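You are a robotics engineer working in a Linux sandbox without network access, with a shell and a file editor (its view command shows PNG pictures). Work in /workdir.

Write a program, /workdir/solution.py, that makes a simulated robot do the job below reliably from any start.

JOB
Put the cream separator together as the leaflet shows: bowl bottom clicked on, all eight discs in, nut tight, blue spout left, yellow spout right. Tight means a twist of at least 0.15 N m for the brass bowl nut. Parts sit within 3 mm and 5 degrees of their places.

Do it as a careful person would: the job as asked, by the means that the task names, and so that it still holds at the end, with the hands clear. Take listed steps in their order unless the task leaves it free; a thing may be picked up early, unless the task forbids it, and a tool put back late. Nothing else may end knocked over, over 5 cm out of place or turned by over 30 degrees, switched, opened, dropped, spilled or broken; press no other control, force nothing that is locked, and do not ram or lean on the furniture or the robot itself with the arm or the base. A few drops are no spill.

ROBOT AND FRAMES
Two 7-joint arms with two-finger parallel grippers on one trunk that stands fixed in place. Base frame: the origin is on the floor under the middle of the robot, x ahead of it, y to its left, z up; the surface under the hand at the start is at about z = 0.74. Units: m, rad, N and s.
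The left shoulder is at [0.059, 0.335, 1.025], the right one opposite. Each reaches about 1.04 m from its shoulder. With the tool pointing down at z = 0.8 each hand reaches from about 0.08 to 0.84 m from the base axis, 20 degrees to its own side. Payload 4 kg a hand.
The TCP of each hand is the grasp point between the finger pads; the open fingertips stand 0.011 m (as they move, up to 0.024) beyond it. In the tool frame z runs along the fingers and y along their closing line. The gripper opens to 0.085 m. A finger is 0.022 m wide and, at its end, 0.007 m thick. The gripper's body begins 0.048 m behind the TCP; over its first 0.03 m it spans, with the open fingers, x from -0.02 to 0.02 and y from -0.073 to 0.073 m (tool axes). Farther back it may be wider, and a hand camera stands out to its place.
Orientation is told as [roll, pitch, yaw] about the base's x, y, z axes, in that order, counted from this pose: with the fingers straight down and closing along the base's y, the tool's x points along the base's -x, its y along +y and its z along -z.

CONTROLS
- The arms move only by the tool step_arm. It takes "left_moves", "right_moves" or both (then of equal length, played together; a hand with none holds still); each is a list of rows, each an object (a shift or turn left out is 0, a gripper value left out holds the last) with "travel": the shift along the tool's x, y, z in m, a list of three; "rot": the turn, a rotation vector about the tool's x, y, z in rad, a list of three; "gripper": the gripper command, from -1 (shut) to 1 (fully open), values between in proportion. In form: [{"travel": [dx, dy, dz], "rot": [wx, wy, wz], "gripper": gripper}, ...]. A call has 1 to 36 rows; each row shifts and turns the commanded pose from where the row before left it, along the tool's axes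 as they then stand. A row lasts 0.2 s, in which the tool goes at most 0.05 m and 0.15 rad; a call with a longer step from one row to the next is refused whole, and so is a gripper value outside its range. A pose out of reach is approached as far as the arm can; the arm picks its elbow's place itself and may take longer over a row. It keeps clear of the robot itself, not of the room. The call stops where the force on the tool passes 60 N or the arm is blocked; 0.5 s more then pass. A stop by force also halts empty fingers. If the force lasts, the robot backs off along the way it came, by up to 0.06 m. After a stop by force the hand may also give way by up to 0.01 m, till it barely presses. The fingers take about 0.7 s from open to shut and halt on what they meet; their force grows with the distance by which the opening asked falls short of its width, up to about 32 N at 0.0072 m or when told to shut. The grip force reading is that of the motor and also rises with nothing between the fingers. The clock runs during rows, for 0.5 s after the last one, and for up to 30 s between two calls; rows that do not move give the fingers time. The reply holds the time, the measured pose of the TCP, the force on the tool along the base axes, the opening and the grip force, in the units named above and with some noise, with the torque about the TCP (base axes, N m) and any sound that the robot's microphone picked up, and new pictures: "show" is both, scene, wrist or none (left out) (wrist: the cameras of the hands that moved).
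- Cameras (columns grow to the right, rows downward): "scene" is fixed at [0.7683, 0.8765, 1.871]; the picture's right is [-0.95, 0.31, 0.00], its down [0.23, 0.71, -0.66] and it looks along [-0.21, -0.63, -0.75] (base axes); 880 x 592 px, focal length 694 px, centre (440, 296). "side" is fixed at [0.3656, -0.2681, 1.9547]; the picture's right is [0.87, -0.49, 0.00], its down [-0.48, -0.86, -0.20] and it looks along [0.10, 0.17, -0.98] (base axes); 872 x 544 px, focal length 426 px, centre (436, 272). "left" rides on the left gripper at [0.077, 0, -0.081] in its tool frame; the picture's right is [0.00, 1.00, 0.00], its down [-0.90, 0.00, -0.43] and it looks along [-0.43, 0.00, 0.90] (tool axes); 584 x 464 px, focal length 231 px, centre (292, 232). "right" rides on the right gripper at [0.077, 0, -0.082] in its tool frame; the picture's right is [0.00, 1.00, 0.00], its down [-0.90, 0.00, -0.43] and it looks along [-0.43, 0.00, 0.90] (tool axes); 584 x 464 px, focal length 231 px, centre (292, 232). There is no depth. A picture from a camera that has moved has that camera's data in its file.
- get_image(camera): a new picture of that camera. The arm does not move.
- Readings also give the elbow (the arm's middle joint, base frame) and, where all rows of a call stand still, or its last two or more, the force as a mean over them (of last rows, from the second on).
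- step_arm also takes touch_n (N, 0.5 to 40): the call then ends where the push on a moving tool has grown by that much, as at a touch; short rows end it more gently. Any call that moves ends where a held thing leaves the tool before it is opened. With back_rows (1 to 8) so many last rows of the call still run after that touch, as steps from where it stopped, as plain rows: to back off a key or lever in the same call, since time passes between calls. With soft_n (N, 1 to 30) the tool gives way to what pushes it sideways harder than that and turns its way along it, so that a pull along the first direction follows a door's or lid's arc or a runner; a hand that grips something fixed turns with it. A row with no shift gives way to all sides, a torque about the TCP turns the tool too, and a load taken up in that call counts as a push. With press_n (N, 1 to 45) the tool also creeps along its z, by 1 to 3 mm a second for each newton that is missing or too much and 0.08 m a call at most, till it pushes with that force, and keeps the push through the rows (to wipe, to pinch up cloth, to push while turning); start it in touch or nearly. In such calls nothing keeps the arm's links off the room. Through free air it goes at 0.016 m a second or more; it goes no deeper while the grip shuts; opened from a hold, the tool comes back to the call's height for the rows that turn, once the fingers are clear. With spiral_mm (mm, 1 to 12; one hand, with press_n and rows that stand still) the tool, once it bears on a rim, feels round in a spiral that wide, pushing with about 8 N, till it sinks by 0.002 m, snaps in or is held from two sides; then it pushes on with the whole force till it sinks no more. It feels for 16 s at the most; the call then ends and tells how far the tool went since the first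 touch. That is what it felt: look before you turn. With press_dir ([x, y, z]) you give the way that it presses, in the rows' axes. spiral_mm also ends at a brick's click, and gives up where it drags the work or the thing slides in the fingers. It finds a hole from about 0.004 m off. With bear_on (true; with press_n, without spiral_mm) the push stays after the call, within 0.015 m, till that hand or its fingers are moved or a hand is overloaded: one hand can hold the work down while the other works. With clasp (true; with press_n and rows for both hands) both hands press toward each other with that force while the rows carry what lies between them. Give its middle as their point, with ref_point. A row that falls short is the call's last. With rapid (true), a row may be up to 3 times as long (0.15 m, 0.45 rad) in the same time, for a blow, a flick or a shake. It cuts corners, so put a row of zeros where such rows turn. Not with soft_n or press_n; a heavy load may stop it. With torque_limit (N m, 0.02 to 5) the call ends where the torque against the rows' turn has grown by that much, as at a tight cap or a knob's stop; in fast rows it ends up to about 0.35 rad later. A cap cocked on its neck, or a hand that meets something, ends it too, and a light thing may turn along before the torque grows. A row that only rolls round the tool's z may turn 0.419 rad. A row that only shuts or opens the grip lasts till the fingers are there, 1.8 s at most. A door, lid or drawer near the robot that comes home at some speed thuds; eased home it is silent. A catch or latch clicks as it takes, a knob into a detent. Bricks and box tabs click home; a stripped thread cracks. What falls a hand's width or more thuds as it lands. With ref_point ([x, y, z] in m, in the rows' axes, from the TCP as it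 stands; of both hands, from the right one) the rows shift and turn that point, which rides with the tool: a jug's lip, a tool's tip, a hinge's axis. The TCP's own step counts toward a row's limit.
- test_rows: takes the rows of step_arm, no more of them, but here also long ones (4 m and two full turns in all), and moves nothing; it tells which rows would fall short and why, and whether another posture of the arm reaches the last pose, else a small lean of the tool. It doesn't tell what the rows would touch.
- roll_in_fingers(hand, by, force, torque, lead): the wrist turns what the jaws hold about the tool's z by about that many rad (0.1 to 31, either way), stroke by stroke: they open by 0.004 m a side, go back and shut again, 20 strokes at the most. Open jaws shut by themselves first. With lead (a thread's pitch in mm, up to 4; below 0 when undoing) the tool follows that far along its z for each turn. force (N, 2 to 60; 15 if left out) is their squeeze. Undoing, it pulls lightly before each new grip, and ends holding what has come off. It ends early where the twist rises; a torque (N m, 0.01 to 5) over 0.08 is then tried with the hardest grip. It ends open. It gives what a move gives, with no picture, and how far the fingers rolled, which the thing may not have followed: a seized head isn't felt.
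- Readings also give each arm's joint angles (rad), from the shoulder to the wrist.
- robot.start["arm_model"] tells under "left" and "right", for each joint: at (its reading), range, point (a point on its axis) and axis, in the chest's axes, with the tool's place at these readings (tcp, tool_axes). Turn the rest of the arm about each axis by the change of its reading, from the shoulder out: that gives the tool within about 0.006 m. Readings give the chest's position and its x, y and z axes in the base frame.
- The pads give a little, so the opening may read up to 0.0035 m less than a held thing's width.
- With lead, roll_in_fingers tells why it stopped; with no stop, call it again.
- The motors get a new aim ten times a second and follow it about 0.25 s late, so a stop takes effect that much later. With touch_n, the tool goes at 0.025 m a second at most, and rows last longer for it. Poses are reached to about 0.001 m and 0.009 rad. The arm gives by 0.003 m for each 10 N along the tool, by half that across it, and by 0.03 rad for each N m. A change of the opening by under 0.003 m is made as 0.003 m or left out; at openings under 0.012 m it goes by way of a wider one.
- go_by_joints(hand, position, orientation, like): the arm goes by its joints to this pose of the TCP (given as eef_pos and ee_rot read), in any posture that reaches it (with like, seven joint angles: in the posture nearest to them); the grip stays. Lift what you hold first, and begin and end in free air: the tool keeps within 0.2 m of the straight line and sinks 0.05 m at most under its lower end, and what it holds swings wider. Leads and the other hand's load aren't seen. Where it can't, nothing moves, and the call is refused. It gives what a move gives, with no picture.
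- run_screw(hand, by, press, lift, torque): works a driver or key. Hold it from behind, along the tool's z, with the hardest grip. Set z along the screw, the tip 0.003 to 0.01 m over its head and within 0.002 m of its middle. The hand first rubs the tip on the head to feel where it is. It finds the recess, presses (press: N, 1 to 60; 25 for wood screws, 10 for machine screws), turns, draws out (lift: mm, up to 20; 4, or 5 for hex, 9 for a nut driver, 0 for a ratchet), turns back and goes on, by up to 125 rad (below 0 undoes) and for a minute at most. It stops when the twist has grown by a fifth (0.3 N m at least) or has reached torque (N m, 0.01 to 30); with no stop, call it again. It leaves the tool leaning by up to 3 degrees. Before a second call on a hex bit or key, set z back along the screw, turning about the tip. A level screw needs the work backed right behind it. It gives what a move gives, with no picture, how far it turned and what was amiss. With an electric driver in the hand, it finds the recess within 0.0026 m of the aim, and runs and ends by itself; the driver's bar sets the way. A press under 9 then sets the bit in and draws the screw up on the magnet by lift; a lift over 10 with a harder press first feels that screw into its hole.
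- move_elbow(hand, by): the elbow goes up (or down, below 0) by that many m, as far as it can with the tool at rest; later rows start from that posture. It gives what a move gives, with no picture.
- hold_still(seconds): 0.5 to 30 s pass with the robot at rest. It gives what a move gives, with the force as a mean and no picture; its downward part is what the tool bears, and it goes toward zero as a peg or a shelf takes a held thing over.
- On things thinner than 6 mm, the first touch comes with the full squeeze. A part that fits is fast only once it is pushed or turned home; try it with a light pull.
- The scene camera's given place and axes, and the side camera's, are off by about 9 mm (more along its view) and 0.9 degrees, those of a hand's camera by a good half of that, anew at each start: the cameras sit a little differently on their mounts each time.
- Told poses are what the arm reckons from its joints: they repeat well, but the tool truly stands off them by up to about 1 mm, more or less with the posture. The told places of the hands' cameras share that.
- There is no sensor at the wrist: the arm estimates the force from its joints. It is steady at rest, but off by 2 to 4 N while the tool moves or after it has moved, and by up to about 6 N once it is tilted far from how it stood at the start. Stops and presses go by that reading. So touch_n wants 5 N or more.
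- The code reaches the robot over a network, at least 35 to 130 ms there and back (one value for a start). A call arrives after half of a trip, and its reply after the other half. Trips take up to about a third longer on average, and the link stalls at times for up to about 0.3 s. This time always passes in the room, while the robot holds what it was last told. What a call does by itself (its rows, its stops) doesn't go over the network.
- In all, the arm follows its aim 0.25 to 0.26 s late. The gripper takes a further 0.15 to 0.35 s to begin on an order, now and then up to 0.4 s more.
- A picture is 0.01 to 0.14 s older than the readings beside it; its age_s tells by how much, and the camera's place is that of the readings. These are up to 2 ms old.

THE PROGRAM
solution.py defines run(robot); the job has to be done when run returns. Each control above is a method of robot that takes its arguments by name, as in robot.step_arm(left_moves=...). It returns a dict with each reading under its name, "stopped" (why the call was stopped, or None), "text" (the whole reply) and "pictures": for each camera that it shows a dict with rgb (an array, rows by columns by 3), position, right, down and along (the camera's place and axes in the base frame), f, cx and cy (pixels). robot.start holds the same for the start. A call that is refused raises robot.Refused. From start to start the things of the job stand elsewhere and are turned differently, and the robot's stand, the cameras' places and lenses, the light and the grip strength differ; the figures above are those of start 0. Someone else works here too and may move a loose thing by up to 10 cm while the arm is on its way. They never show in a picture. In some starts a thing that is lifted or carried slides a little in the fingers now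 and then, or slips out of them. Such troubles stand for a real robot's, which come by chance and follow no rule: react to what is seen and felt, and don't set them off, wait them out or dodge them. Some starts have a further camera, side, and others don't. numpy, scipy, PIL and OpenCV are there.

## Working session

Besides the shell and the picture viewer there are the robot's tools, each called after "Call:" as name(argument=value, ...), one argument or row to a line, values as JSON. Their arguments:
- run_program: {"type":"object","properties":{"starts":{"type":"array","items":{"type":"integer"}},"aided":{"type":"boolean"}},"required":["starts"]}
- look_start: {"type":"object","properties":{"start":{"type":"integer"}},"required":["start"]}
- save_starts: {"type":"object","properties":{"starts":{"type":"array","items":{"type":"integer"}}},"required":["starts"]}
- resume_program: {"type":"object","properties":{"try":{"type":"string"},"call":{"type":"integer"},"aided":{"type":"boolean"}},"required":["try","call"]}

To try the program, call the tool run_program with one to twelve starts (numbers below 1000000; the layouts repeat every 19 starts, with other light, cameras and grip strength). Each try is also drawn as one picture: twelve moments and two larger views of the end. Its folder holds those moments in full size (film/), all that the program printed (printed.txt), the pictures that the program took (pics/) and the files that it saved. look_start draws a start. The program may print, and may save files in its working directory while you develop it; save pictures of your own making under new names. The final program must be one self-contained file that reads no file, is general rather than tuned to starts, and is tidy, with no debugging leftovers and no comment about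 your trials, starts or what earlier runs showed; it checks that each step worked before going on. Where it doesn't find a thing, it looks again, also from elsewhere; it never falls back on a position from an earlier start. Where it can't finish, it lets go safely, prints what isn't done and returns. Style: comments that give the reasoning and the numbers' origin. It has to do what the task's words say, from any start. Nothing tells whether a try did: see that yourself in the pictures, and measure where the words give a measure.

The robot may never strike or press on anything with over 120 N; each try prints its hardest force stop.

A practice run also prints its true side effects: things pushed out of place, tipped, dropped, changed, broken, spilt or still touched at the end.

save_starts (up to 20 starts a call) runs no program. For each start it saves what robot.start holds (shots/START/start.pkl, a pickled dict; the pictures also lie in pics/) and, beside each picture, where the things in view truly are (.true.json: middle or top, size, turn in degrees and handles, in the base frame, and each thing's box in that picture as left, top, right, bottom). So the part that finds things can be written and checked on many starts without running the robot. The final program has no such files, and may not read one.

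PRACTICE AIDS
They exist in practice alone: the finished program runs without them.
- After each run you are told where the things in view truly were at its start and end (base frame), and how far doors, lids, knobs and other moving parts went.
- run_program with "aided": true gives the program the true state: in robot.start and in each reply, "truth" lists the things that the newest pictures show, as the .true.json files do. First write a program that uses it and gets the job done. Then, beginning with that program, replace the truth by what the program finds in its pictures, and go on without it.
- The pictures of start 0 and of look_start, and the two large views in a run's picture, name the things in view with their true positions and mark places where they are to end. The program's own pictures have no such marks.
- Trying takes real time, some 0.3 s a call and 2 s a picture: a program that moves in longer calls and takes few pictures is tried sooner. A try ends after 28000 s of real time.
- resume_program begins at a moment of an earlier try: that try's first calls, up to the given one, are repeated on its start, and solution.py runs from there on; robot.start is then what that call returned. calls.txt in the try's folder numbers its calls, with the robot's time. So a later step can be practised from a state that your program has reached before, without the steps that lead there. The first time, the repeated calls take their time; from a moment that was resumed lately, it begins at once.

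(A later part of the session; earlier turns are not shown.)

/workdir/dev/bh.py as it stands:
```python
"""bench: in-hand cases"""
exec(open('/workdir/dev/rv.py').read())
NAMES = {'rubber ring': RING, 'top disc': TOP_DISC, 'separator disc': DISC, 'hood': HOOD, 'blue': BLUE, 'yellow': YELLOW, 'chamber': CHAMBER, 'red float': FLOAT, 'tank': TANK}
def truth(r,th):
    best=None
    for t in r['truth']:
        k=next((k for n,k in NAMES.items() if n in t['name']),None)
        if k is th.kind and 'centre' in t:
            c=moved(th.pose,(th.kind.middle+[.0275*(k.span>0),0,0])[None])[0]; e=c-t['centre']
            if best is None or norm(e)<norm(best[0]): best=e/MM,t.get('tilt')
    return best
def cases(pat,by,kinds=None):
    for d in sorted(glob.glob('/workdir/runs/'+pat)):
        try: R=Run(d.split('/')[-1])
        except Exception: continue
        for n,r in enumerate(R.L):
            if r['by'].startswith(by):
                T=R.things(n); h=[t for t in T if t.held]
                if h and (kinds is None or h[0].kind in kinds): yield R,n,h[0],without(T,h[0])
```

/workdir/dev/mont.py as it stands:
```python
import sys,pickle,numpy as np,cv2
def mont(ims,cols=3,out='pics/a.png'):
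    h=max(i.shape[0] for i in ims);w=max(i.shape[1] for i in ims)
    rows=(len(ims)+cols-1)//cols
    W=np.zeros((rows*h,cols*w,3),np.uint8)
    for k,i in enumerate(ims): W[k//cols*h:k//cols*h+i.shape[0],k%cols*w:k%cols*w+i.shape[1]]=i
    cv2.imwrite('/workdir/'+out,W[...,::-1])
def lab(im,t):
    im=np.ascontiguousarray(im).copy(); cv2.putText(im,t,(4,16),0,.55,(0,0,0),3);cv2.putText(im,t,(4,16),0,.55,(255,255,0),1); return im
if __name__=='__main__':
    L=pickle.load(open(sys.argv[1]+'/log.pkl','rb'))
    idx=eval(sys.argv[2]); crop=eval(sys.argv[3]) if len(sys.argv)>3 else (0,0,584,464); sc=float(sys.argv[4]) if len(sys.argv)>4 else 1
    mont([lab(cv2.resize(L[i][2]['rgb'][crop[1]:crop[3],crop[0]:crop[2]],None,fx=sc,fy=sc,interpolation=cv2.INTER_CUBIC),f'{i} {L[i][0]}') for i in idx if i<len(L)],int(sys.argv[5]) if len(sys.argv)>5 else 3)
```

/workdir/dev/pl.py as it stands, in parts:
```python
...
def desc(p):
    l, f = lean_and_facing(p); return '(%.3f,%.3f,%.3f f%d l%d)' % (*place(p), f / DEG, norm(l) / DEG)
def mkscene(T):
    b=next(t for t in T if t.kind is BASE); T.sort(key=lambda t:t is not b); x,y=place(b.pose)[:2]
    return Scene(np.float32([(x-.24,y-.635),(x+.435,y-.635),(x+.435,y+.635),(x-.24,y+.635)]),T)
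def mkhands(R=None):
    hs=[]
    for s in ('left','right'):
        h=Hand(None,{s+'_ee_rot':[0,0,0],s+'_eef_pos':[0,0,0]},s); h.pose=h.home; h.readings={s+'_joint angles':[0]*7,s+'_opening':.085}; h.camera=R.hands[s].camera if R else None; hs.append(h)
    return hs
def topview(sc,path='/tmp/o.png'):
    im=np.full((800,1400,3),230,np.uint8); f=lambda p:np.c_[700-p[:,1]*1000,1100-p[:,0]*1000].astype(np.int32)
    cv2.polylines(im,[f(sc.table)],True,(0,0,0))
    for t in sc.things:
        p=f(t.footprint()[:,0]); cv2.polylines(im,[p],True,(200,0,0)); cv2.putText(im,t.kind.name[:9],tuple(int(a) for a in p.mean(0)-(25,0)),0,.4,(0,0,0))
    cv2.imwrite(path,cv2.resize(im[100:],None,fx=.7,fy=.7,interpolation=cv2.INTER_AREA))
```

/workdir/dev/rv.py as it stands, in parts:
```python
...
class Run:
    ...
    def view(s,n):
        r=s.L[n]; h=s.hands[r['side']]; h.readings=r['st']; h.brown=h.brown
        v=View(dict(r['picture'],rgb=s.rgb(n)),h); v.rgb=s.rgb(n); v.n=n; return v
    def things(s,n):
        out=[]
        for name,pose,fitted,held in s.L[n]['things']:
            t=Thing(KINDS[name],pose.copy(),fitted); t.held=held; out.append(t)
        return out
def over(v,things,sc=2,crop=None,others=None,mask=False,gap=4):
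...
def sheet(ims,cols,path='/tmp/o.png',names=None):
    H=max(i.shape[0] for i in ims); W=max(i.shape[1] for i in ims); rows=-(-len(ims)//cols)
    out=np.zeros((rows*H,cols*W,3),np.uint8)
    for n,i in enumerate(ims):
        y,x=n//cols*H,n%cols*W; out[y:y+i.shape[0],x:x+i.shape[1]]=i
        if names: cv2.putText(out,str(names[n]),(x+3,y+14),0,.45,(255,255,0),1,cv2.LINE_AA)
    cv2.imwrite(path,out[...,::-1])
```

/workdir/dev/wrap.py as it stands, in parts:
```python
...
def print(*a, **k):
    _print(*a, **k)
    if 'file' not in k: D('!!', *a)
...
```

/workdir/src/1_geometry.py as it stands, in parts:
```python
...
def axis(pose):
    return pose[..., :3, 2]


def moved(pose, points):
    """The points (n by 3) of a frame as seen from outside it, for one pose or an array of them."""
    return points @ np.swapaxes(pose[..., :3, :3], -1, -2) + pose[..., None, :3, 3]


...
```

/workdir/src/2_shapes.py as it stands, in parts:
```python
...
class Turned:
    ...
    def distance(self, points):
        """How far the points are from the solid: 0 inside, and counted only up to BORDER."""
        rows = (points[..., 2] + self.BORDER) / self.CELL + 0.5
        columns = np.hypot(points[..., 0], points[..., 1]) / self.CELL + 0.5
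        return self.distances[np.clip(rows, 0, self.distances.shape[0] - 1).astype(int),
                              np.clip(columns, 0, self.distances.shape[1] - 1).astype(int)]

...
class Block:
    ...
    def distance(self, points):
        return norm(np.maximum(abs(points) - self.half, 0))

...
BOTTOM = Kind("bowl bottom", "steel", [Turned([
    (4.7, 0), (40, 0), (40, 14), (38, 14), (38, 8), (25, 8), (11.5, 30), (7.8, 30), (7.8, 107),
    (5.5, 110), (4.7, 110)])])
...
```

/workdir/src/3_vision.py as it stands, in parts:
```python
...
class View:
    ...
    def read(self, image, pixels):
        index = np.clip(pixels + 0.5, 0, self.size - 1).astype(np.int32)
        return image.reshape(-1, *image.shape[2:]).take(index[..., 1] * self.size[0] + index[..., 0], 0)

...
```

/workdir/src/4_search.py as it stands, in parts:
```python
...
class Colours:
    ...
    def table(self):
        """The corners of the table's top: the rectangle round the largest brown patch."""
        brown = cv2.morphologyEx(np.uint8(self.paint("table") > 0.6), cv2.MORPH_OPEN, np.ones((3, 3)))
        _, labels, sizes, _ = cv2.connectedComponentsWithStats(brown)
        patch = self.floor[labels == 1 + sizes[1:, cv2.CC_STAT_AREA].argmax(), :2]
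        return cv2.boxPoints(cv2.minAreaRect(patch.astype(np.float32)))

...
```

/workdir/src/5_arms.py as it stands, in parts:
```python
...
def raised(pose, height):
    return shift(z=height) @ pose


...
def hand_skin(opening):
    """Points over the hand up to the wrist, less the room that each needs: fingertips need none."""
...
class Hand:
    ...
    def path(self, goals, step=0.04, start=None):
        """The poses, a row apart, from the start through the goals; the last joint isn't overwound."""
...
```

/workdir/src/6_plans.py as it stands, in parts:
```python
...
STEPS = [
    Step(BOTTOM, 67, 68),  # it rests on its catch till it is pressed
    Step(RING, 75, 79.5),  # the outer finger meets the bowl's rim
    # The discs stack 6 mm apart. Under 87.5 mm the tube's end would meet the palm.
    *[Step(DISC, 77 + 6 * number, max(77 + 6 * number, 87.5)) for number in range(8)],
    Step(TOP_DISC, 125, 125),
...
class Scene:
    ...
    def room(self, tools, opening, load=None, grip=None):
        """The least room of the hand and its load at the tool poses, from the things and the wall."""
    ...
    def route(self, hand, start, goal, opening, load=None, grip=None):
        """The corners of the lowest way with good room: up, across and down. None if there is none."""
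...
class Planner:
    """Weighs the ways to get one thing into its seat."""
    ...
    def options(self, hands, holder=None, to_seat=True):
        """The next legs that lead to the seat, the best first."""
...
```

```bash
cd /workdir; sed -n 291,560p src/7_*.py; cat dev/wrap.py; cat dev/an.sh; cat dev/rv.py
```

```text
    def aim(self, hand, step, axes, height):
        """See the load and its host in one picture, and bring the load so high over its seat.
        Give the tool's pose for the end of the way down."""
        view = hand.look()
        if not self.seen_in_fingers(hand, view):
            raise Trouble(f"the {step.kind.name} isn't seen in the fingers")
        self.find_host(view, step)
        tool = frame(axes, place(self.scene.seat(step, step.stop)) + self.now.bias) @ hand.grip.pose
        if norm(rotation_vector(inverse(view.tool) @ tool)) > 6 * DEG:
            raise Trouble(f"the {step.kind.name} has turned in the fingers")
        hand.hit(raised(tool, height))
        return tool

    def sink(self, hand, step, tool):
        """Lower the load to the tool pose. Where it bears on a rim, feel round till it goes in."""
        beyond, high = 0 if step.kind is DISC and step.stop > step.seat else 2 * MM, np.inf
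        for _ in range(6):
            before, touched = high, self.lower(hand, raised(tool, -beyond))
            high = hand.pose[2, 3] - tool[2, 3]
            if touched and before - 2 * MM < high > 3.5 * MM:  # a first touch may be the reading's noise
                hand.step([{}] * 2, press_n=8, spiral_mm=4, press_dir=(-hand.pose[2, :3]).tolist())
                if hand.pose[2, 3] - tool[2, 3] > high - 1.5 * MM:
                    break
                high = hand.pose[2, 3] - tool[2, 3]
                tool = raised(frame(tool[:3, :3], place(hand.pose)), -high)
            if high < 3.5 * MM:
                return
        raise Trouble(f"the {step.kind.name} stays {high / MM:.0f} mm too high")

    def insert(self, hand, leg, step):
        """Carry the load over its seat, lower it in, and see that it is there."""
        load, goal = hand.load, leg.end @ inverse(hand.grip.pose)
        # From a little to the side, the load doesn't hide its seat from the camera.
        hover = raised(leg.end, leg.hover)
        away = unit((place(goal) - place(hover @ hand.camera)) * (1, 1, 0))
        for share in (1, 0.5, 0):
            aside = shift(*away * share * (load.kind.radius + 15 * MM)) @ hover
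            if hand.strain(aside) < 2 and self.scene.room(aside, hand.opening, load, hand.grip) > 5 * MM:
                break
        self.go(hand, aside)
        tool = self.aim(hand, step, goal[:3, :3], leg.hover)
        if step.kind is RING:  # it has 1 mm of play in the bowl, so it is aimed again from close by
            self.lower(hand, raised(tool, 8 * MM))
            tool = self.aim(hand, step, goal[:3, :3], 8 * MM)
        self.sink(hand, step, tool)
        seen, strict = self.seen_in_fingers(hand, hand.look()), self.now.failures < 2
        if (strict and not seen) or norm(place(load.pose) - place(self.scene.seat(step, step.stop))) > 5 * MM:
            raise Trouble(f"the {step.kind.name} isn't seen to have reached its seat")
        if strict and step.kind in (YELLOW, CHAMBER, TANK) and tilt(load.pose) > 2 * DEG:
            # Such a foot has half a millimetre of play, and it hangs without a force to be felt.
            self.now.bias = self.now.bias + MM * unit(axis(load.pose) * (1, 1, 0))
            raise Trouble(f"the {step.kind.name} hangs on the rim")

    # ----- Making fast -----

    def handiest(self, tools, thing):
        """Of the tool poses for shut fingers at the thing: the hand and the pose that suit best."""
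        def cost(choice):
            room = self.scene.room(raised(choice[1], np.array([0, 0.02])), 0, thing)
            return self.scene.strain(choice[0], raised(choice[1], 0.02)) + 9 * ramp(room, 3 * MM, 0)

        return min(product(self.hands, tools), key=cost)

    @property
    def clicked(self):
        return any("snap" in hand.heard for hand in self.hands)

    def click(self, bottom):
        """Press the bowl bottom's tube with shut fingertips till its catch is heard to take."""
        end = moved(bottom.pose, UP[None] * BOTTOM.height)[0] + finger_reach(0) * UP
        hand, tool = self.handiest(posture(end, np.arange(12) * 30 * DEG), bottom)
        hand.set_jaws(0)
        self.go(hand, raised(tool, 0.02))
        hand.hit(raised(tool, 0.01))
        hand.glide(raised(tool, -4 * MM), step=2 * MM, touch_n=7)
        for force in (20, 30, 38, 45):
            if not self.clicked:
                hand.step([{}] * 6, press_n=force)
        hand.glide(raised(hand.pose, LIFT), step=0.012)
        if not self.clicked:
            raise Trouble("the bowl bottom didn't click")

    def nudge(self, thing, seen):
        """Push the high side of a part inward with a fingertip, till it drops off what it hangs on:
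        the ring off the bowl's rim, a disc off the ring."""
        outward, (radius, height) = unit(-axis(seen.pose) * (1, 1, 0)), NUDGES[thing.kind]
        tip = place(thing.pose) + ((radius + 7) * outward + height * UP) * MM  # a fingertip is 7 mm thick
        facings, leans = lattice(np.arctan2(*outward[1::-1]) + np.array([-90, 90]) * DEG, [30 * DEG, 45 * DEG]).T
        hand, tool = self.handiest(posture(tip, facings, leans) @ shift(11 * MM, 0, -finger_reach(0)), thing)
        outside = shift(*14 * MM * outward) @ tool
        hand.set_jaws(0)
        self.go(hand, raised(outside, 0.02))
        hand.hit(outside)
        hand.glide(tool, step=2 * MM, touch_n=7)
        hand.glide(outside, raised(outside, LIFT), step=0.012)

    def tighten(self, hand, nut):
        """Run the nut down its thread till the wrist feels the twist. One that has got tight too
        high up sits cocked, and is first turned back."""
        turns, self.tight = [-1] * self.tight + [2] * 6, False
        for count in turns:
            if hand.load is None:
                # The fingertips may sink by two turns' lead in a call, and must stay clear of the hood.
                tips = place(nut.pose) + (2 + 2 * THREAD) * MM * UP
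                tool = posture(tips + finger_reach(29.4 * MM) * UP, lean_and_facing(hand.pose)[1])
                if norm(place(tool) - place(hand.pose)) > 10 * MM:
                    hand, tool = self.handiest(tool @ spin(np.arange(12) * 30 * DEG), nut)
                    hand.set_jaws(43 * MM)
                    self.go(hand, raised(tool, LIFT))
                hand.hit(tool)
            hand.load = hand.grip = None
            stop = hand.call("roll_in_fingers", hand=hand.side, by=2 * np.pi * count, force=15,
                             torque=NUT_TWIST if count > 0 else 2 * NUT_TWIST, lead=np.sign(count) * THREAD)
            if stop and count > 0:
                break
        hand.glide(raised(hand.pose, LIFT), step=0.012)
        if "torque asked for" not in stop:
            raise Trouble(f"the nut didn't get tight: {stop}")
        self.tight = True

    # ----- The steps -----

    def nearest(self, thing):
        return min(self.hands, key=lambda hand: norm(place(hand.pose) - thing.middle))

    def check(self, thing):
        """Look at a part in its seat. Give it as it is seen, if it is, and whether it sits well."""
        hand, others = self.nearest(thing), self.scene.but(thing)
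        offsets = [spread(2 * MM, 2 * MM)] * 2 + [np.arange(-2, 11, 2) * MM] + [spread(12 * DEG, 3 * DEG)] * 2 + [[0]]
        freedom = [1.5 * MM, 1.5 * MM, 2 * MM, 4 * DEG, 4 * DEG, 5 * DEG * thing.aimed]
        for views in self.look_round(hand, thing, hand.pose):
            seen = replace(thing)
            refit(seen, views, others, thing.pose, offsets, freedom)
            fit, turned = fit_of(seen, views, others), heading(inverse(thing.pose) @ seen.pose)
            # The seats centre the parts, so one that is amiss hangs on a rim, 5 mm high or more on
            # one side. A spout may be turned by half of what the job allows.
            good = fit > SURE and (seen.skin - thing.skin)[:, 2].max() < 3.5 * MM \
                and abs(turned) * thing.aimed < 2.5 * DEG
            self.report(thing, seen, fit, views)
            if good and len(views) > 1:  # one view hides a tilt toward the camera
                break
        return seen if fit > SURE else None, good

    def release(self, thing, step):
        thing.pose, thing.fitted, self.now.placed = self.scene.seat(step, step.seat), True, thing

    def bring(self, step):
        """Go on with bringing the step's part to its seat."""
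        hand = next((hand for hand in self.hands if hand.load), None)
        if hand is None:
            if self.missing and not (self.sought and self.scene.loose(step.kind)):
                self.search()
                self.now.searches += not self.scene.loose(step.kind)
                return
            thing = min(self.scene.loose(step.kind), key=self.scene.off_axis)
            hand, self.now.failures = self.take(thing, step), 0
            if hand is None:
                return
        thing = hand.load
        leg = self.choose(thing, step, hand, to_seat=self.now.failures < 4)
        if leg.rest is not None:
            return self.set_down(hand, leg)
        self.insert(hand, leg, step)
        self.release(thing, step)
        if step.kind is NUT:
            self.tighten(hand, thing)
        else:
            self.let_go(hand)

    def finish(self, step):
        """Check the part that was let go, and mend what is amiss; tell whether the step is done."""
        thing = self.now.placed
        thing.pose = self.scene.seat(step, step.seat)
        seen, good = self.check(thing)
        fast = {BOTTOM: self.clicked, NUT: self.tight}.get(step.kind)
        if seen is None and not fast:
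            self.now.placed = None
            self.lose(thing)
            raise Trouble(f"the {step.kind.name} isn't seen in its seat")
        if step.kind is NUT and not (fast and (good or self.now.remedies)):
            self.now.remedies += fast
            self.tighten(self.nearest(thing), thing)
            return False
        if not good and not fast and self.now.remedies < 4:
            self.now.remedies += 1
            if step.kind in NUDGES:
                self.nudge(thing, seen)
            else:  # it is taken up again
                thing.pose, thing.fitted, thing.propped, self.now.placed = seen.pose, False, True, None
            return False
        if step.kind is BOTTOM and not fast:
            self.click(seen)
        if not good:
            self.doubts.append(step.kind.name)
        return True

    def recover(self, step):
        """After trouble: see what the fingers still hold, and take them straight up into free air."""
        self.now.failures += 1
        for hand in self.hands:
            load = hand.load
            if load is not None:
                hand.call("hold_still", seconds=1.0)
                if not hand.shut_on(hand.grip) and hand.opening < hand.grip.width:
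                    hand.load = hand.grip = None
                    if self.scene.off_axis(load) < 6 * MM:  # it may have fallen into its seat
                        self.release(load, step)
                    else:
                        self.lose(load)
                    hand.set_jaws(30 * MM)
            if hand.load is not None:
                hand.glide(raised(hand.pose, self.scene.lift(load)), step=0.012)
            elif self.scene.room(hand.pose, hand.opening) < 8 * MM or hand.pose[2, 3] < TABLE + 0.06:
                hand.glide(raised(hand.pose, LIFT), step=0.012)

    def do(self, step):
        troubled, self.now = False, Progress()
        for _ in range(30):
            if self.now.searches > 2:
                raise Trouble(f"the {step.kind.name} isn't to be found")
            try:
                if troubled:
                    self.recover(step)
                troubled = False
                if self.now.placed is None:
                    self.bring(step)
                elif self.finish(step):
                    return
            except Trouble as trouble:
                print(f"{step.kind.name}: {trouble}")
                troubled = True
        raise Trouble(f"the {step.kind.name} wouldn't go in")

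    def assemble(self):
        self.take_stock(self.survey())
        while self.to_do:
            self.do(self.to_do[0])
            self.to_do.pop(0)

    def leave(self):
        """Put down whatever is still held, and take the hands away."""
        for hand in sorted(self.hands, key=lambda hand: hand.load is None) if self.scene else ():
            try:
                if hand.load is not None:
                    self.set_down(hand, self.choose(hand.load, self.to_do[0], hand, to_seat=False))
                self.park(hand)
            except Trouble as trouble:
                print(f"The {hand.side} hand stays where it is: {trouble}")


def run(robot):
    job = Job(robot)
    try:
        job.assemble()
        print("The separator is put together.", *(f"The {name} may not sit well." for name in job.doubts))
    except Trouble as trouble:
        print(f"Gave up: {trouble}. Not done: " + ", ".join(step.kind.name for step in job.to_do))
    job.leave()


# ===== dev wrapper =====
import pickle, time, traceback, sys
np.set_printoptions(precision=1, suppress=True, linewidth=200)
_LOGF = open('dev.txt', 'w'); _T0 = time.time(); _V = []; _J = []
def D(*a): print('[%d|%d]' % (_J[0].hands[0].readings.get('t', 0), time.time() - _T0), *a, file=_LOGF, flush=True)
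def desc(p):
    l, f = lean_and_facing(p); return '(%.3f,%.3f,%.3f f%d l%d)' % (*place(p), f / DEG, norm(l) / DEG)
_NAMES = {'rubber ring': RING, 'top disc': TOP_DISC, 'separator disc': DISC, 'hood': HOOD, 'blue': BLUE, 'yellow': YELLOW, 'chamber': CHAMBER, 'red float': FLOAT, 'tank': TANK, 'nut': NUT, 'plug': PLUG, 'bottom': BOTTOM}
_TR = [[]]
def terr(th):
    best = None
    for t in _TR[0]:
        k = next((k for n, k in _NAMES.items() if n in t['name']), None)
        if k is th.kind and 'centre' in t:
            c = moved(th.pose, (th.kind.middle + [.0275 * (k.span > 0), 0, 0])[None])[0]; e = c - t['centre']
            if best is None or norm(e) < norm(best[0]): best = e, t
    return 'no truth' if best is None else 'err %s tilt %.1f/%s' % (best[0] / MM, tilt(th.pose) / DEG, best[1].get('tilt'))
_VF = open('views.pkl', 'wb')
def _dump(r): pickle.dump(r, _VF); _VF.flush()
def look(self):
    r = self.robot.get_image(camera=self.side); _TR[0] = r.get('truth', []); p = r['pictures'][self.side]
    v = View(p, self); v.n = len(_V)
    _V.append(0); _dump(dict(side=self.side, picture=dict(p, rgb=cv2.imencode('.png', p['rgb'])[1]), st={k: x for k, x in self.readings.items() if k.startswith(self.side)}, truth=_TR[0], by=sys._getframe(1).f_code.co_name + '<' + sys._getframe(2).f_code.co_name,
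                   things=[(t.kind.name, t.pose.copy(), t.fitted, t is self.load) for t in (_J[0].scene.things if _J[0].scene else [])], mount=self.mount, camera=self.camera, brown=self.brown))
    return v
Hand.look = look
def hook(cls, name, after):
    f = getattr(cls, name)
    def g(self, *a, **k):
        r = f(self, *a, **k)
        try: after(self, r, *a, **k)
        except Exception as e: D('hook error', name, repr(e))
        return r
    setattr(cls, name, g)
_match = match; _M = [0]
def match(*a, **k):
    _M[0] = _match(*a, **k); _M[1:] = [a[0].pose.copy()]; return _M[0]
_settle = settle; _F = [0]
def settle(*a):
    _F[0] = _settle(*a); return _F[0]
def fitnow(th, v): return '%.2f v%d' % (_match(replace(th), [v], _J[0].scene.but(th)), v.n)
hook(Job, 'take_stock', lambda s, r, v: D('survey', [(place(h.mount) / MM, rotation_vector(h.mount) / DEG * 10) for h in s.hands], 'missing', [t.kind.name for t in s.missing], 'propped', [t.kind.name for t in s.scene.things if t.propped], 'base', place(s.scene.fitted()[0].pose) / MM, 'n', len(s.scene.things)))
hook(Job, 'choose', lambda s, r, th, st, holder=None, to_seat=True: D('  held' if holder else th.kind.name.upper(), r.hand.side, 'c%.1f' % r.cost, desc(r.start), desc(r.end), 'seat' if r.rest is None else 'STOP tilt %d>%d>%d' % (tilt(th.pose) / DEG, tilt(r.end @ inverse(r.grip.pose)) / DEG, tilt(r.rest) / DEG)))
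hook(Job, 'inspect', lambda s, r, h, th, like: D('  inspect v%d %.2f' % (len(_V) - 1, _F[0]), terr(th), 'PROPPED' * th.propped))
_ff = Job.seen_in_fingers
def ff(s, h, v):
    a = inverse(h.grip.pose); m = h.load.kind.middle[None]
    r = _ff(s, h, v); b = inverse(h.grip.pose)
    D('  fingers' if r else '  UNSEEN', fitnow(h.load, v), terr(h.load), 'op %.1f' % (h.opening / MM), 'chg', (moved(b, m) - moved(a, m))[0] / MM, '%.1f' % (norm(rotation_vector(b @ inverse(a))) / DEG))
    return r
Job.seen_in_fingers = ff
_fh = Job.find_host
def fh(s, v, st):
    b = place(s.scene.fitted()[0].pose).copy(); _fh(s, v, st); a = place(s.scene.fitted()[0].pose); D('  host %.2f' % _M[0], 'moved', (a - b)[:2] / MM, 'at', a[:2] / MM)
Job.find_host = fh
def off(h): return (place(h.load.pose) - place(_J[0].scene.seat(_J[0].to_do[0], 0))) / MM if h.load else ''
hook(Job, 'lower', lambda s, r, h, *a: D('  lower', 'TOUCH' if r else '', off(h), h.reading('wrist_force')))
hook(Hand, 'step', lambda h, r, *a, **k: 'spiral_mm' in k and D('  SPIRAL', off(h), r[:70]))
hook(Hand, 'unfold', lambda h, r: _J[0].scene and D('  UNFOLD', h.side, h.reading('joint angles')))
hook(Job, 'set_down', lambda s, r, *a: D('  set down'))
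Job.report = lambda s, th, seen, fit, views: D('  check%d %.2f v%d' % (len(views), fit, len(_V) - 1), 'off', (seen.middle - th.middle) / MM, 'tilt %.1f' % (tilt(seen.pose) / DEG), 'turn %d' % (wrap(heading(seen.pose) - heading(th.pose)) / DEG) * int(th.aimed), 'seat', terr(th))
hook(Job, 'search', lambda s, r: D('  FOUND', [(t.kind.name, t.middle / MM, round(tilt(t.pose) / DEG), t.propped) for t in s.scene.things[-1:]]))
hook(Job, 'nudge', lambda s, r, *a: D('  NUDGE'))
hook(Job, 'click', lambda s, r, *a: D('  click'))
def why(s, g):
    poses = s.path(g); poses = poses[np.unique(np.linspace(0, len(poses) - 1, 37).round().astype(int))]
    try: return s.robot.test_rows(**{s.side + '_moves': rows_between(poses)})['text'].replace('\n', ' ')[:170]
    except Exception as e: return repr(e)[:150]
hook(Hand, 'can_follow', lambda s, r, g: r or D('  CANNOT', s.side, desc(g[0]), desc(g[-1]), why(s, g)))
def noted(s, r, reply, aim=None):
    x = [l[:150] for l in reply['text'].split('\n') if l.startswith(('heard', 'fingers rolled')) or ('stopped' in l and 'as was asked' not in l and 'sank' not in l)]
    if x: D('    ', x)
hook(Hand, 'note', noted)
_print = print
def print(*a, **k):
    _print(*a, **k)
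    if 'file' not in k: D('!!', *a)
_glide = Hand.glide; _E = []
def glide(s, *g, **k):
    d = norm(place(g[-1]) - place(s.pose)); r = _glide(s, *g, **k); e = inverse(g[-1]) @ s.pose
    if not r: _E.append((d / MM, norm(place(e)) / MM, norm(rotation_vector(e)) / DEG))
    return r
Hand.glide = glide
_init = Job.__init__
def init(s, robot): _init(s, robot); _J.append(s)
Job.__init__ = init
_run = run
def run(robot):
    try: _run(robot)
    except BaseException: D(traceback.format_exc()); _print(traceback.format_exc()[-150:])
    finally:
        import resource; D('END peak MB', resource.getrusage(0).ru_maxrss // 1024, 'cpu %d' % time.process_time())
#!/bin/sh
# anomalies of runs: an.sh 020 [width]
for d in /workdir/runs/$1*; do echo "== $(basename $d) $(grep '^\[' $d/dev.txt | tail -1 | cut -d' ' -f1)"
awk '/^\[[0-9|]*\] [A-Z]/{cur=$2 $3} /!!|NUDGE|UNSEEN|CANNOT|SPIRAL|STOP|FOUND|heard|Error|hook error|stopped:/ && !/heard: snap|torque asked/{ $1=$1; print cur ": " $0}' $d/dev.txt | uniq -f2 | cut -c1-${2:-190} | head -${3:-14}; done
"""views of real-solution runs"""
import sys,pickle,glob,time,numpy as np
sys.path.insert(0,'/workdir/dev')
from mont import mont,lab
for f in sorted(glob.glob('/workdir/src/[1-7]_*.py')): exec(compile(open(f).read(),f,'exec'))
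np.set_printoptions(precision=1,suppress=True,linewidth=200)
KINDS={k.name:k for k in list(globals().values()) if isinstance(k,Kind)}
class Run:
    def __init__(s,run):
        s.dir=glob.glob(f'/workdir/runs/{run}')[0]; s.L=[]; f=open(s.dir+'/views.pkl','rb')
        while f.peek(1):
            r=pickle.load(f); s.L+=r if isinstance(r,list) else [r]
        s.hands={}
        for side in ('left','right'):
            h=s.hands[side]=Hand(None,{side+'_ee_rot':[0,0,0],side+'_eef_pos':[0,0,0]},side); last=[r for r in s.L if r['side']==side]
            if last: h.mount=last[-1]['mount']; h.camera=last[-1]['camera']
    def rgb(s,n): return cv2.imdecode(s.L[n]['picture']['rgb'],1)
    def view(s,n):
        r=s.L[n]; h=s.hands[r['side']]; h.readings=r['st']; h.brown=h.brown
        v=View(dict(r['picture'],rgb=s.rgb(n)),h); v.rgb=s.rgb(n); v.n=n; return v
    def things(s,n):
        out=[]
        for name,pose,fitted,held in s.L[n]['things']:
            t=Thing(KINDS[name],pose.copy(),fitted); t.held=held; out.append(t)
        return out
def over(v,things,sc=2,crop=None,others=None,mask=False,gap=4):
    im=v.rgb.copy()
    if mask: im[~v.free]=(im[~v.free]*.6+[0,80,0]).astype(np.uint8)
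    im=cv2.resize(im,None,fx=sc,fy=sc,interpolation=cv2.INTER_CUBIC)
    for t in things:
        P,n=v.lines(t,[o for o in (others or things) if o is not t],gap)
        for x,y in ((v.project(P)[0]+.5)*sc-.5).round().astype(int): im[max(y-(sc>2),0):y+1,max(x-(sc>2),0):x+1]=(255,0,255)
    if crop is not None: im=im[int(max(crop[1],0)*sc):int(crop[3]*sc),int(max(crop[0],0)*sc):int(crop[2]*sc)]
    return im
def zoom(v,t,size=420,others=None,k=1.05,draw=True):
    u,d=v.project(t.middle); r=min(t.kind.bound*v.focal/d*k,290); sc=size/(2*r)
    return over(v,([t] if draw is True else draw or []),sc,(u[0]-r,u[1]-r,u[0]+r,u[1]+r),others)[:size,:size]
def sheet(ims,cols,path='/tmp/o.png',names=None):
    H=max(i.shape[0] for i in ims); W=max(i.shape[1] for i in ims); rows=-(-len(ims)//cols)
    out=np.zeros((rows*H,cols*W,3),np.uint8)
    for n,i in enumerate(ims):
        y,x=n//cols*H,n%cols*W; out[y:y+i.shape[0],x:x+i.shape[1]]=i
        if names: cv2.putText(out,str(names[n]),(x+3,y+14),0,.45,(255,255,0),1,cv2.LINE_AA)
    cv2.imwrite(path,out[...,::-1])
```

```bash
cd /workdir; for s in 53 57; do echo == $s; sed -n 1,26p runs/024_start$s/dev.txt | cut -c1-200; done; ls runs/024_start53; head -c 1500 runs/024_start53/printed.txt
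```

```text
== 53
[78|691] survey [(array([-7.9,  0.8, -5.4]), array([ 1.3,  1.3, -5.5])), (array([ 1.1,  4.5, -6.8]), array([ 0.5,  3.3, -6.5]))] missing [] propped [] base [537.7 -30.1 740. ] n 23
[78|692] BOWL BOTTOM right c1.2 (0.646,0.096,0.781 f-34 l35) (0.527,-0.019,0.850 f-45 l89) seat
[87|704]   inspect v15 0.59 no truth 
[91|706] !! bowl bottom: no clear way for the right hand
[95|711] BOWL BOTTOM left c1.6 (0.646,0.094,0.781 f-34 l35) (0.530,-0.017,0.850 f-59 l90) seat
[100|715]   inspect v16 0.65 no truth 
[102|717] !! bowl bottom: no clear way for the left hand
[106|724] BOWL BOTTOM right c3.3 (0.649,0.093,0.776 f150 l58) (0.545,-0.043,0.855 f-59 l70) seat
[123|745]   inspect v18 0.60 no truth 
[138|759] !! bowl bottom: the bowl bottom has been moved
[155|775]   FOUND [('bowl bottom', array([670.1, 116.2, 764.4]), 109, False)]
[155|778] BOWL BOTTOM left c1.3 (0.656,0.115,0.779 f-54 l48) (0.530,-0.017,0.850 f-59 l90) seat
[167|788]   inspect v23 0.66 no truth 
[167|788] !! bowl bottom: no clear way for the left hand
[172|793] BOWL BOTTOM right c1.9 (0.657,0.115,0.779 f-54 l48) (0.527,-0.019,0.850 f-45 l89) seat
[181|804]   inspect v25 0.55 no truth 
[181|805] !! bowl bottom: no clear way for the right hand
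[189|810] BOWL BOTTOM left c2.9 (0.662,0.116,0.783 f-49 l24) (0.530,-0.017,0.850 f-59 l90) seat
[193|815]   inspect v26 0.63 no truth 
[197|819] !! bowl bottom: the bowl bottom has been moved
[208|833]   FOUND [('bowl bottom', array([730.1, 136.9, 764.4]), 109, False)]
[208|836] BOWL BOTTOM left c0.4 (0.719,0.142,0.778 f-86 l53) (0.530,-0.017,0.853 f-59 l80) seat
[219|848]   inspect v31 0.58 no truth 
[219|849] !! bowl bottom: no clear way for the left hand
[219|852] BOWL BOTTOM left c1.0 (0.727,0.144,0.783 f-84 l24) (0.530,-0.017,0.850 f-59 l90) seat
[225|855]   inspect v32 0.64 no truth 
== 57
[64|693] survey [(array([-1.3,  0.6, -7.1]), array([-0.6,  0.1,  2.4])), (array([-2.5,  0.5, -1.6]), array([ 3. ,  0.5, -3.7]))] missing [] propped [] base [ 637.6 -130.7  740. ] n 23
[64|697] BOWL BOTTOM right c2.8 (0.738,0.019,0.776 f74 l58) (0.634,-0.144,0.855 f-105 l70) seat
[74|714]   inspect v15 0.59 no truth 
[85|727] !! bowl bottom: the bowl bottom has been moved
[99|741]   FOUND [('bowl bottom', array([771.5,   1.1, 764.4]), 109, False)]
[99|743] BOWL BOTTOM left c1.6 (0.768,0.015,0.779 f-134 l48) (0.627,-0.120,0.850 f-45 l89) seat
[110|758]   inspect v20 0.59 no truth 
[114|761] !! bowl bottom: no clear way for the left hand
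[114|762] BOWL BOTTOM left c2.3 (0.773,0.009,0.783 f-129 l24) (0.627,-0.120,0.850 f-45 l89) seat
[123|773]   inspect v22 0.61 no truth 
[123|773] !! bowl bottom: no clear way for the left hand
[130|779] BOWL BOTTOM right c2.5 (0.776,0.007,0.783 f-126 l19) (0.622,-0.131,0.850 f0 l89) seat
[141|791]   inspect v24 0.62 no truth 
[141|791] !! bowl bottom: no clear way for the right hand
[141|795] BOWL BOTTOM right c2.8 (0.766,0.010,0.776 f53 l58) (0.634,-0.144,0.855 f-105 l70) seat
[153|806]   inspect v26 0.58 no truth 
[160|812] !! bowl bottom: the bowl bottom has been moved
[174|830]   FOUND [('bowl bottom', array([780.6,  -7. , 764.4]), 109, False)]
[182|837] BOWL BOTTOM right c2.8 (0.783,-0.005,0.780 f43 l39) (0.634,-0.144,0.855 f-105 l70) seat
[189|846]   inspect v31 0.60 no truth 
[203|863]   fingers 0.58 v33 no truth op 15.7 chg [ 0.8 -0.   1.4] 1.2
[203|865]   held right c2.7 (0.783,-0.006,0.815 f44 l39) (0.630,-0.117,0.857 f119 l68) seat
[210|875]   fingers 0.61 v34 no truth op 15.7 chg [-0.1 -0.3  0.6] 0.5
[210|875]   host 0.64 moved [-0.3  2.5] at [ 637.3 -128.2]
[215|881]   lower TOUCH [ 0.6  0.4 96.3] [-0.5  0.   2.1]
[217|884]   lower TOUCH [ 0.4  0.5 96.2] [-0.3  0.   2.8]
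calls.txt
dev.txt
errs.pkl
film
film.png
pics
printed.txt
solution.py
views.pkl
bowl bottom: no clear way for the right hand
bowl bottom: no clear way for the left hand
bowl bottom: the bowl bottom has been moved
bowl bottom: no clear way for the left hand
bowl bottom: no clear way for the right hand
bowl bottom: the bowl bottom has been moved
bowl bottom: no clear way for the left hand
bowl bottom: the bowl bottom isn't seen in the fingers
disc: the disc has been moved
float: not where it was: plug
Gave up: the plug isn't to be found. Not done: plug
```

```bash
cd /workdir; cat dev/rs.py dev/pl.py dev/dry.py
```

```text
"""replay take_stock on recorded surveys: python3 dev/rs.py glob..."""
exec(open('/workdir/dev/rv.py').read())
import os
def stock(d):
    R=Run(os.path.basename(d)); J=Job.__new__(Job); J.hands=list(R.hands.values())
    for h in J.hands: h.mount=np.eye(4)
    V=[R.view(n) for n in range(len(R.L)) if R.L[n]['by'].startswith('survey')]; J.take_stock(V); return R,J,V
if __name__=='__main__':
  for g in sys.argv[1:]:
    for d in sorted(glob.glob('/workdir/runs/'+g)):
        if not os.path.exists(d+'/views.pkl'): continue
        t0=time.time(); R,J,V=stock(d); T=J.scene.things; have=[t.kind for t in T]
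        fits={}
        for t in T: fits[t.kind.name]=min(fits.get(t.kind.name,1),match(replace(t),best_views(t,V),J.scene.but(t)))
        errs=[]
        for tr in {tuple(x['centre']):x for r in R.L[:len(V)] for x in r['truth'] if 'centre' in x}.values():
            errs.append(min(norm(moved(t.pose,(t.kind.middle+[.0275*(t.kind.span==360),0,0])[None])[0]-tr['centre']) for t in T))
        print(os.path.basename(d),'%.0fs'%(time.time()-t0),'lack',[k.name for k in (REST,STAND,LEAFLET) if k not in have]+[t.kind.name for t in J.missing],'propped',[t.kind.name for t in T if t.propped],'maxerr %.1f'%(max(errs or [0])/MM),{k:round(float(f),2) for k,f in fits.items() if f<.53})
"""planner replay"""
exec(open('/workdir/dev/bh.py').read())
def desc(p):
    l, f = lean_and_facing(p); return '(%.3f,%.3f,%.3f f%d l%d)' % (*place(p), f / DEG, norm(l) / DEG)
def mkscene(T):
    b=next(t for t in T if t.kind is BASE); T.sort(key=lambda t:t is not b); x,y=place(b.pose)[:2]
    return Scene(np.float32([(x-.24,y-.635),(x+.435,y-.635),(x+.435,y+.635),(x-.24,y+.635)]),T)
def mkhands(R=None):
    hs=[]
    for s in ('left','right'):
        h=Hand(None,{s+'_ee_rot':[0,0,0],s+'_eef_pos':[0,0,0]},s); h.pose=h.home; h.readings={s+'_joint angles':[0]*7,s+'_opening':.085}; h.camera=R.hands[s].camera if R else None; hs.append(h)
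    return hs
def topview(sc,path='/tmp/o.png'):
    im=np.full((800,1400,3),230,np.uint8); f=lambda p:np.c_[700-p[:,1]*1000,1100-p[:,0]*1000].astype(np.int32)
    cv2.polylines(im,[f(sc.table)],True,(0,0,0))
    for t in sc.things:
        p=f(t.footprint()[:,0]); cv2.polylines(im,[p],True,(200,0,0)); cv2.putText(im,t.kind.name[:9],tuple(int(a) for a in p.mean(0)-(25,0)),0,.4,(0,0,0))
    cv2.imwrite(path,cv2.resize(im[100:],None,fx=.7,fy=.7,interpolation=cv2.INTER_AREA))
"""dry run of the planner over the recorded layouts: dry.py [layouts]"""
exec(open('/workdir/dev/pl.py').read())
SC=pickle.load(open('/workdir/dev/scenes.pkl','rb'))
def job(L):
    table,T=SC[L]; J=Job.__new__(Job); J.hands=mkhands(); J.scene=Scene(table,[Thing(KINDS[n],p.copy(),f,pr) for n,p,f,pr in T]); J.can_follow=lambda h,g:True; J.to_do=list(STEPS); return J
def dry(J,step,thing):
    out=[]
    for _ in range(5):
        try: leg=J.choose(thing,step)
        except Trouble as e: out.append('NONE'); break
        out.append('%s%.1f%s'%(leg.hand.side[0],leg.cost,'' if leg.rest is None else '>%d>'%(tilt(leg.end@inverse(leg.grip.pose))/DEG)))
        if leg.rest is None: break
        thing.pose=leg.rest; thing.propped=False
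    thing.pose=J.scene.seat(step,step.seat); thing.fitted=True
    return ''.join(out)
if __name__=='__main__':
  for L in map(int,sys.argv[1:] or sorted(SC)):
    J=job(L); t0=time.time(); row=[]
    for step in STEPS:
        th=min([t for t in J.scene.things if t.kind is step.kind and not t.fitted],key=J.scene.off_axis)
        r=dry(J,step,th)
        if step.kind is not DISC or len(r)>4: row.append(step.kind.name[-5:].strip()+':'+r)
    print(L,' '.join(row),'%ds'%(time.time()-t0),flush=True)
```

```bash
cd /workdir; cat > /tmp/t1.py <<'E'
exec(open('/workdir/dev/pl.py').read())
R=Run('024_start53')
for n in (15,16,17,18,19,20):
    r=R.L[n]; print(n,r['side'],r['by'],np.array(r['st'][r['side']+'_eef_pos'])*1000,r['st'][r['side']+'_opening'])
T=R.things(16); sc=mkscene(T); hs=mkhands(R)
b=next(t for t in T if t.kind is BOTTOM); print(b.middle*1000, axis(b.pose))
v=R.view(15); h=hs[1]; h.pose=v.tool; h.readings=R.L[15]['st']
print('view',desc(v.tool))
P=Planner(sc,b,STEPS[0]); legs=list(islice(P.options(hs),4))
for leg in legs:
    print(leg.hand.side,desc(leg.start),leg.cost)
    for up in (0,.004,.015,.035,.06,.1):
        p=raised(leg.start,up); pts,needs=hand_skin(.03); W=moved(p,pts)
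        d=b.distance(W)-needs; i=d.argmin()
        print('  ',up,'room %.1f'%(sc.room(p,.03)*1000),'own %.1f'%(d[i]*1000),pts[i]*1000,'wall',sc.table[:,0].max()-W[:,0].max())
topview(sc)
E
python3 /tmp/t1.py; sed -n 1,75p runs/024_start53/calls.txt | cut -c1-160 | tail -45
```

```text
15 right look_at<look_round [627.1  68.6 888.5] 0.0853
16 left look_at<look_round [650.  101.5 892.5] 0.0853
17 right look_at<look_round [684.  -13.8 825.6] 0.0299
18 right look_at<look_round [653.8  70.3 891.9] 0.0299
19 right take<bring [648.6  89.4 811.6] 0.0299
20 left look_at<search [588.8  95.1 962.4] 0.0296
[656.6  97.  764.4] [ 0.8 -0.5 -0.3]
view (0.627,0.068,0.888 f45 l15)
right (0.646,0.094,0.781 f-34 l35) 1.1629213651876862
   0 room 3.3 own 3.3 [-11.  -15.   17.1] wall 0.21886404773864354
   0.004 room 1.0 own 1.0 [-11.   15.   17.1] wall 0.21886404773864354
   0.015 room 0.0 own 0.0 [-11.   15.   23.4] wall 0.21886404773864354
   0.035 room 2.1 own 2.1 [-11.   15.   23.4] wall 0.21886404773864354
   0.06 room 1.5 own 1.5 [-11.   22.   23.4] wall 0.21886404773864354
   0.1 room 20.0 own 38.0 [-3.7 22.  23.4] wall 0.21886404773864354
left (0.646,0.094,0.781 f-34 l35) 1.5838969637345166
   0 room 3.3 own 3.3 [-11.  -15.   17.1] wall 0.21886404773864354
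   0.004 room 1.0 own 1.0 [-11.   15.   17.1] wall 0.21886404773864354
   0.015 room 0.0 own 0.0 [-11.   15.   23.4] wall 0.21886404773864354
   0.035 room 2.1 own 2.1 [-11.   15.   23.4] wall 0.21886404773864354
   0.06 room 1.5 own 1.5 [-11.   22.   23.4] wall 0.21886404773864354
   0.1 room 20.0 own 38.0 [-3.7 22.  23.4] wall 0.21886404773864354
right (0.648,0.093,0.780 f-32 l41) 1.9473178747489939
   0 room 3.3 own 3.3 [-11.  -15.   17.1] wall 0.19542068909170185
   0.004 room 1.0 own 1.0 [-11.   15.   23.4] wall 0.19542068909170185
   0.015 room 0.0 own 0.0 [-11.   15.   23.4] wall 0.19542068909170185
   0.035 room 3.2 own 3.2 [-11.   15.   23.4] wall 0.19542068909170185
   0.06 room 3.5 own 3.5 [-11.   22.   23.4] wall 0.19542068909170185
   0.1 room 20.0 own 36.9 [11.  22.  23.4] wall 0.19542068909170185
right (0.659,0.087,0.776 f-34 l35) 2.6005493806375775
   0 room 7.0 own 7.0 [-11.  -15.   17.1] wall 0.20572385550358618
   0.004 room 5.0 own 5.0 [-11.   15.   17.1] wall 0.20572385550358618
   0.015 room 1.0 own 1.0 [-11.   15.   23.4] wall 0.20572385550358618
   0.035 room 10.4 own 10.4 [-11.   15.   23.4] wall 0.20572385550358618
   0.06 room 13.8 own 13.8 [-11.   22.   23.4] wall 0.20572385550358618
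   0.1 room 20.0 own 38.1 [-11.   22.   23.4] wall 0.20572385550358618
31 74.1 s get_image
32 78.5 s step_arm
33 78.5 s test_rows
34 78.8 s test_rows
35 83.0 s step_arm
36 83.3 s get_image
37 83.8 s test_rows
38 87.6 s step_arm
39 87.9 s get_image
40 91.2 s step_arm
41 95.9 s step_arm
42 96.2 s test_rows
43 96.5 s test_rows
44 100.1 s step_arm
45 100.3 s get_image
46 102.3 s step_arm
47 106.6 s step_arm
48 106.9 s test_rows
49 107.2 s test_rows
50 113.6 s step_arm
51 113.9 s get_image
52 114.4 s test_rows
53 122.4 s step_arm
54 123.6 s step_arm
55 123.9 s get_image
56 133.3 s step_arm
57 135.1 s step_arm
58 136.3 s step_arm
59 137.5 s step_arm
60 138.6 s step_arm
61 138.9 s get_image
62 145.5 s step_arm
63 145.8 s test_rows
64 149.2 s step_arm
65 149.5 s get_image
66 149.9 s test_rows
67 155.2 s step_arm
68 155.5 s get_image
69 158.1 s test_rows
70 158.4 s test_rows
71 162.2 s step_arm
72 162.4 s get_image
73 163.0 s test_rows
74 167.4 s step_arm
75 167.7 s get_image
```

```bash
cd /workdir; cat > /tmp/t1.py <<'E'
exec(open('/workdir/dev/pl.py').read())
ims=[]
for run,a,bn in (('024_start53',18,19),('024_start53',26,27),('024_start57',15,16),('024_start57',26,27)):
    R=Run(run)
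    print(run,R.L[a]['by'],R.L[bn]['by'])
    T=R.things(bn); sc=mkscene(T); hs=mkhands(R)
    b=next(t for t in T if t.kind is BOTTOM); print(b.middle*1000, axis(b.pose))
    v=R.view(a); w=R.view(bn); h=hs[R.L[a]['side']=='right']; h.pose=v.tool; h.readings=R.L[a]['st']
    print('view',desc(v.tool),'hover',desc(w.tool))
    way=sc.route(h,v.tool,w.tool,.03)
    if way is None: print('none'); continue
    print([desc(p) for p in way])
    P=h.path(way,.01); pts,needs=hand_skin(.03)
    print(np.array([(b.distance(moved(p,pts))).min()*1000 for p in P]))
    ims+=[over(v,[b],1),over(w,[b],1)]
sheet(ims,2)
E
python3 /tmp/t1.py
```

```text
024_start53 look_at<look_round take<bring
[657.3  96.7 764.4] [ 0.8 -0.5 -0.3]
view (0.655,0.070,0.892 f-99 l14) hover (0.649,0.088,0.811 f150 l58)
['(0.649,0.088,0.856 f150 l58)', '(0.649,0.088,0.811 f150 l58)']
[58.  57.  56.  55.5 54.5 53.5 53.  52.  51.  50.  49.2 48.7 47.7 47.1 45.9 45.1 44.1 42.9 42.3 41.1 40.3 39.5 39.5 38.  36.  34.5 32.5 31.  29.  27.  25.  23.  21.  19.4 17.8 16.7 16.3 15.2  8.5
  2.5  0.   4.6  1.6]
024_start53 look_at<look_round take<bring
[670.5 115.8 764.4] [ 0.7 -0.7 -0.3]
view (0.664,0.119,0.893 f-49 l0) hover (0.663,0.118,0.817 f-48 l24)
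['(0.664,0.119,0.913 f-49 l0)', '(0.663,0.118,0.817 f-48 l24)']
[54.5 60.5 67.  73.4 64.2 55.  45.5 36.5 27.5 18.5  9.5  1.6  3.5  5.3]
024_start57 look_at<look_round take<bring
[745.9  12.2 764.4] [-0.2 -0.9 -0.3]
view (0.715,-0.054,0.873 f64 l29) hover (0.737,0.019,0.810 f75 l59)
none
024_start57 look_at<look_round take<bring
[770.9   0.8 764.4] [-0.6 -0.8 -0.3]
view (0.750,-0.069,0.873 f73 l29) hover (0.764,0.010,0.811 f53 l58)
['(0.764,0.010,0.856 f53 l58)', '(0.764,0.010,0.811 f53 l58)']
[79.5 78.2 71.9 63.7 55.5 47.1 38.6 31.8 26.2 20.7 15.1  8.5  2.1  0.   4.2  1. ]
```

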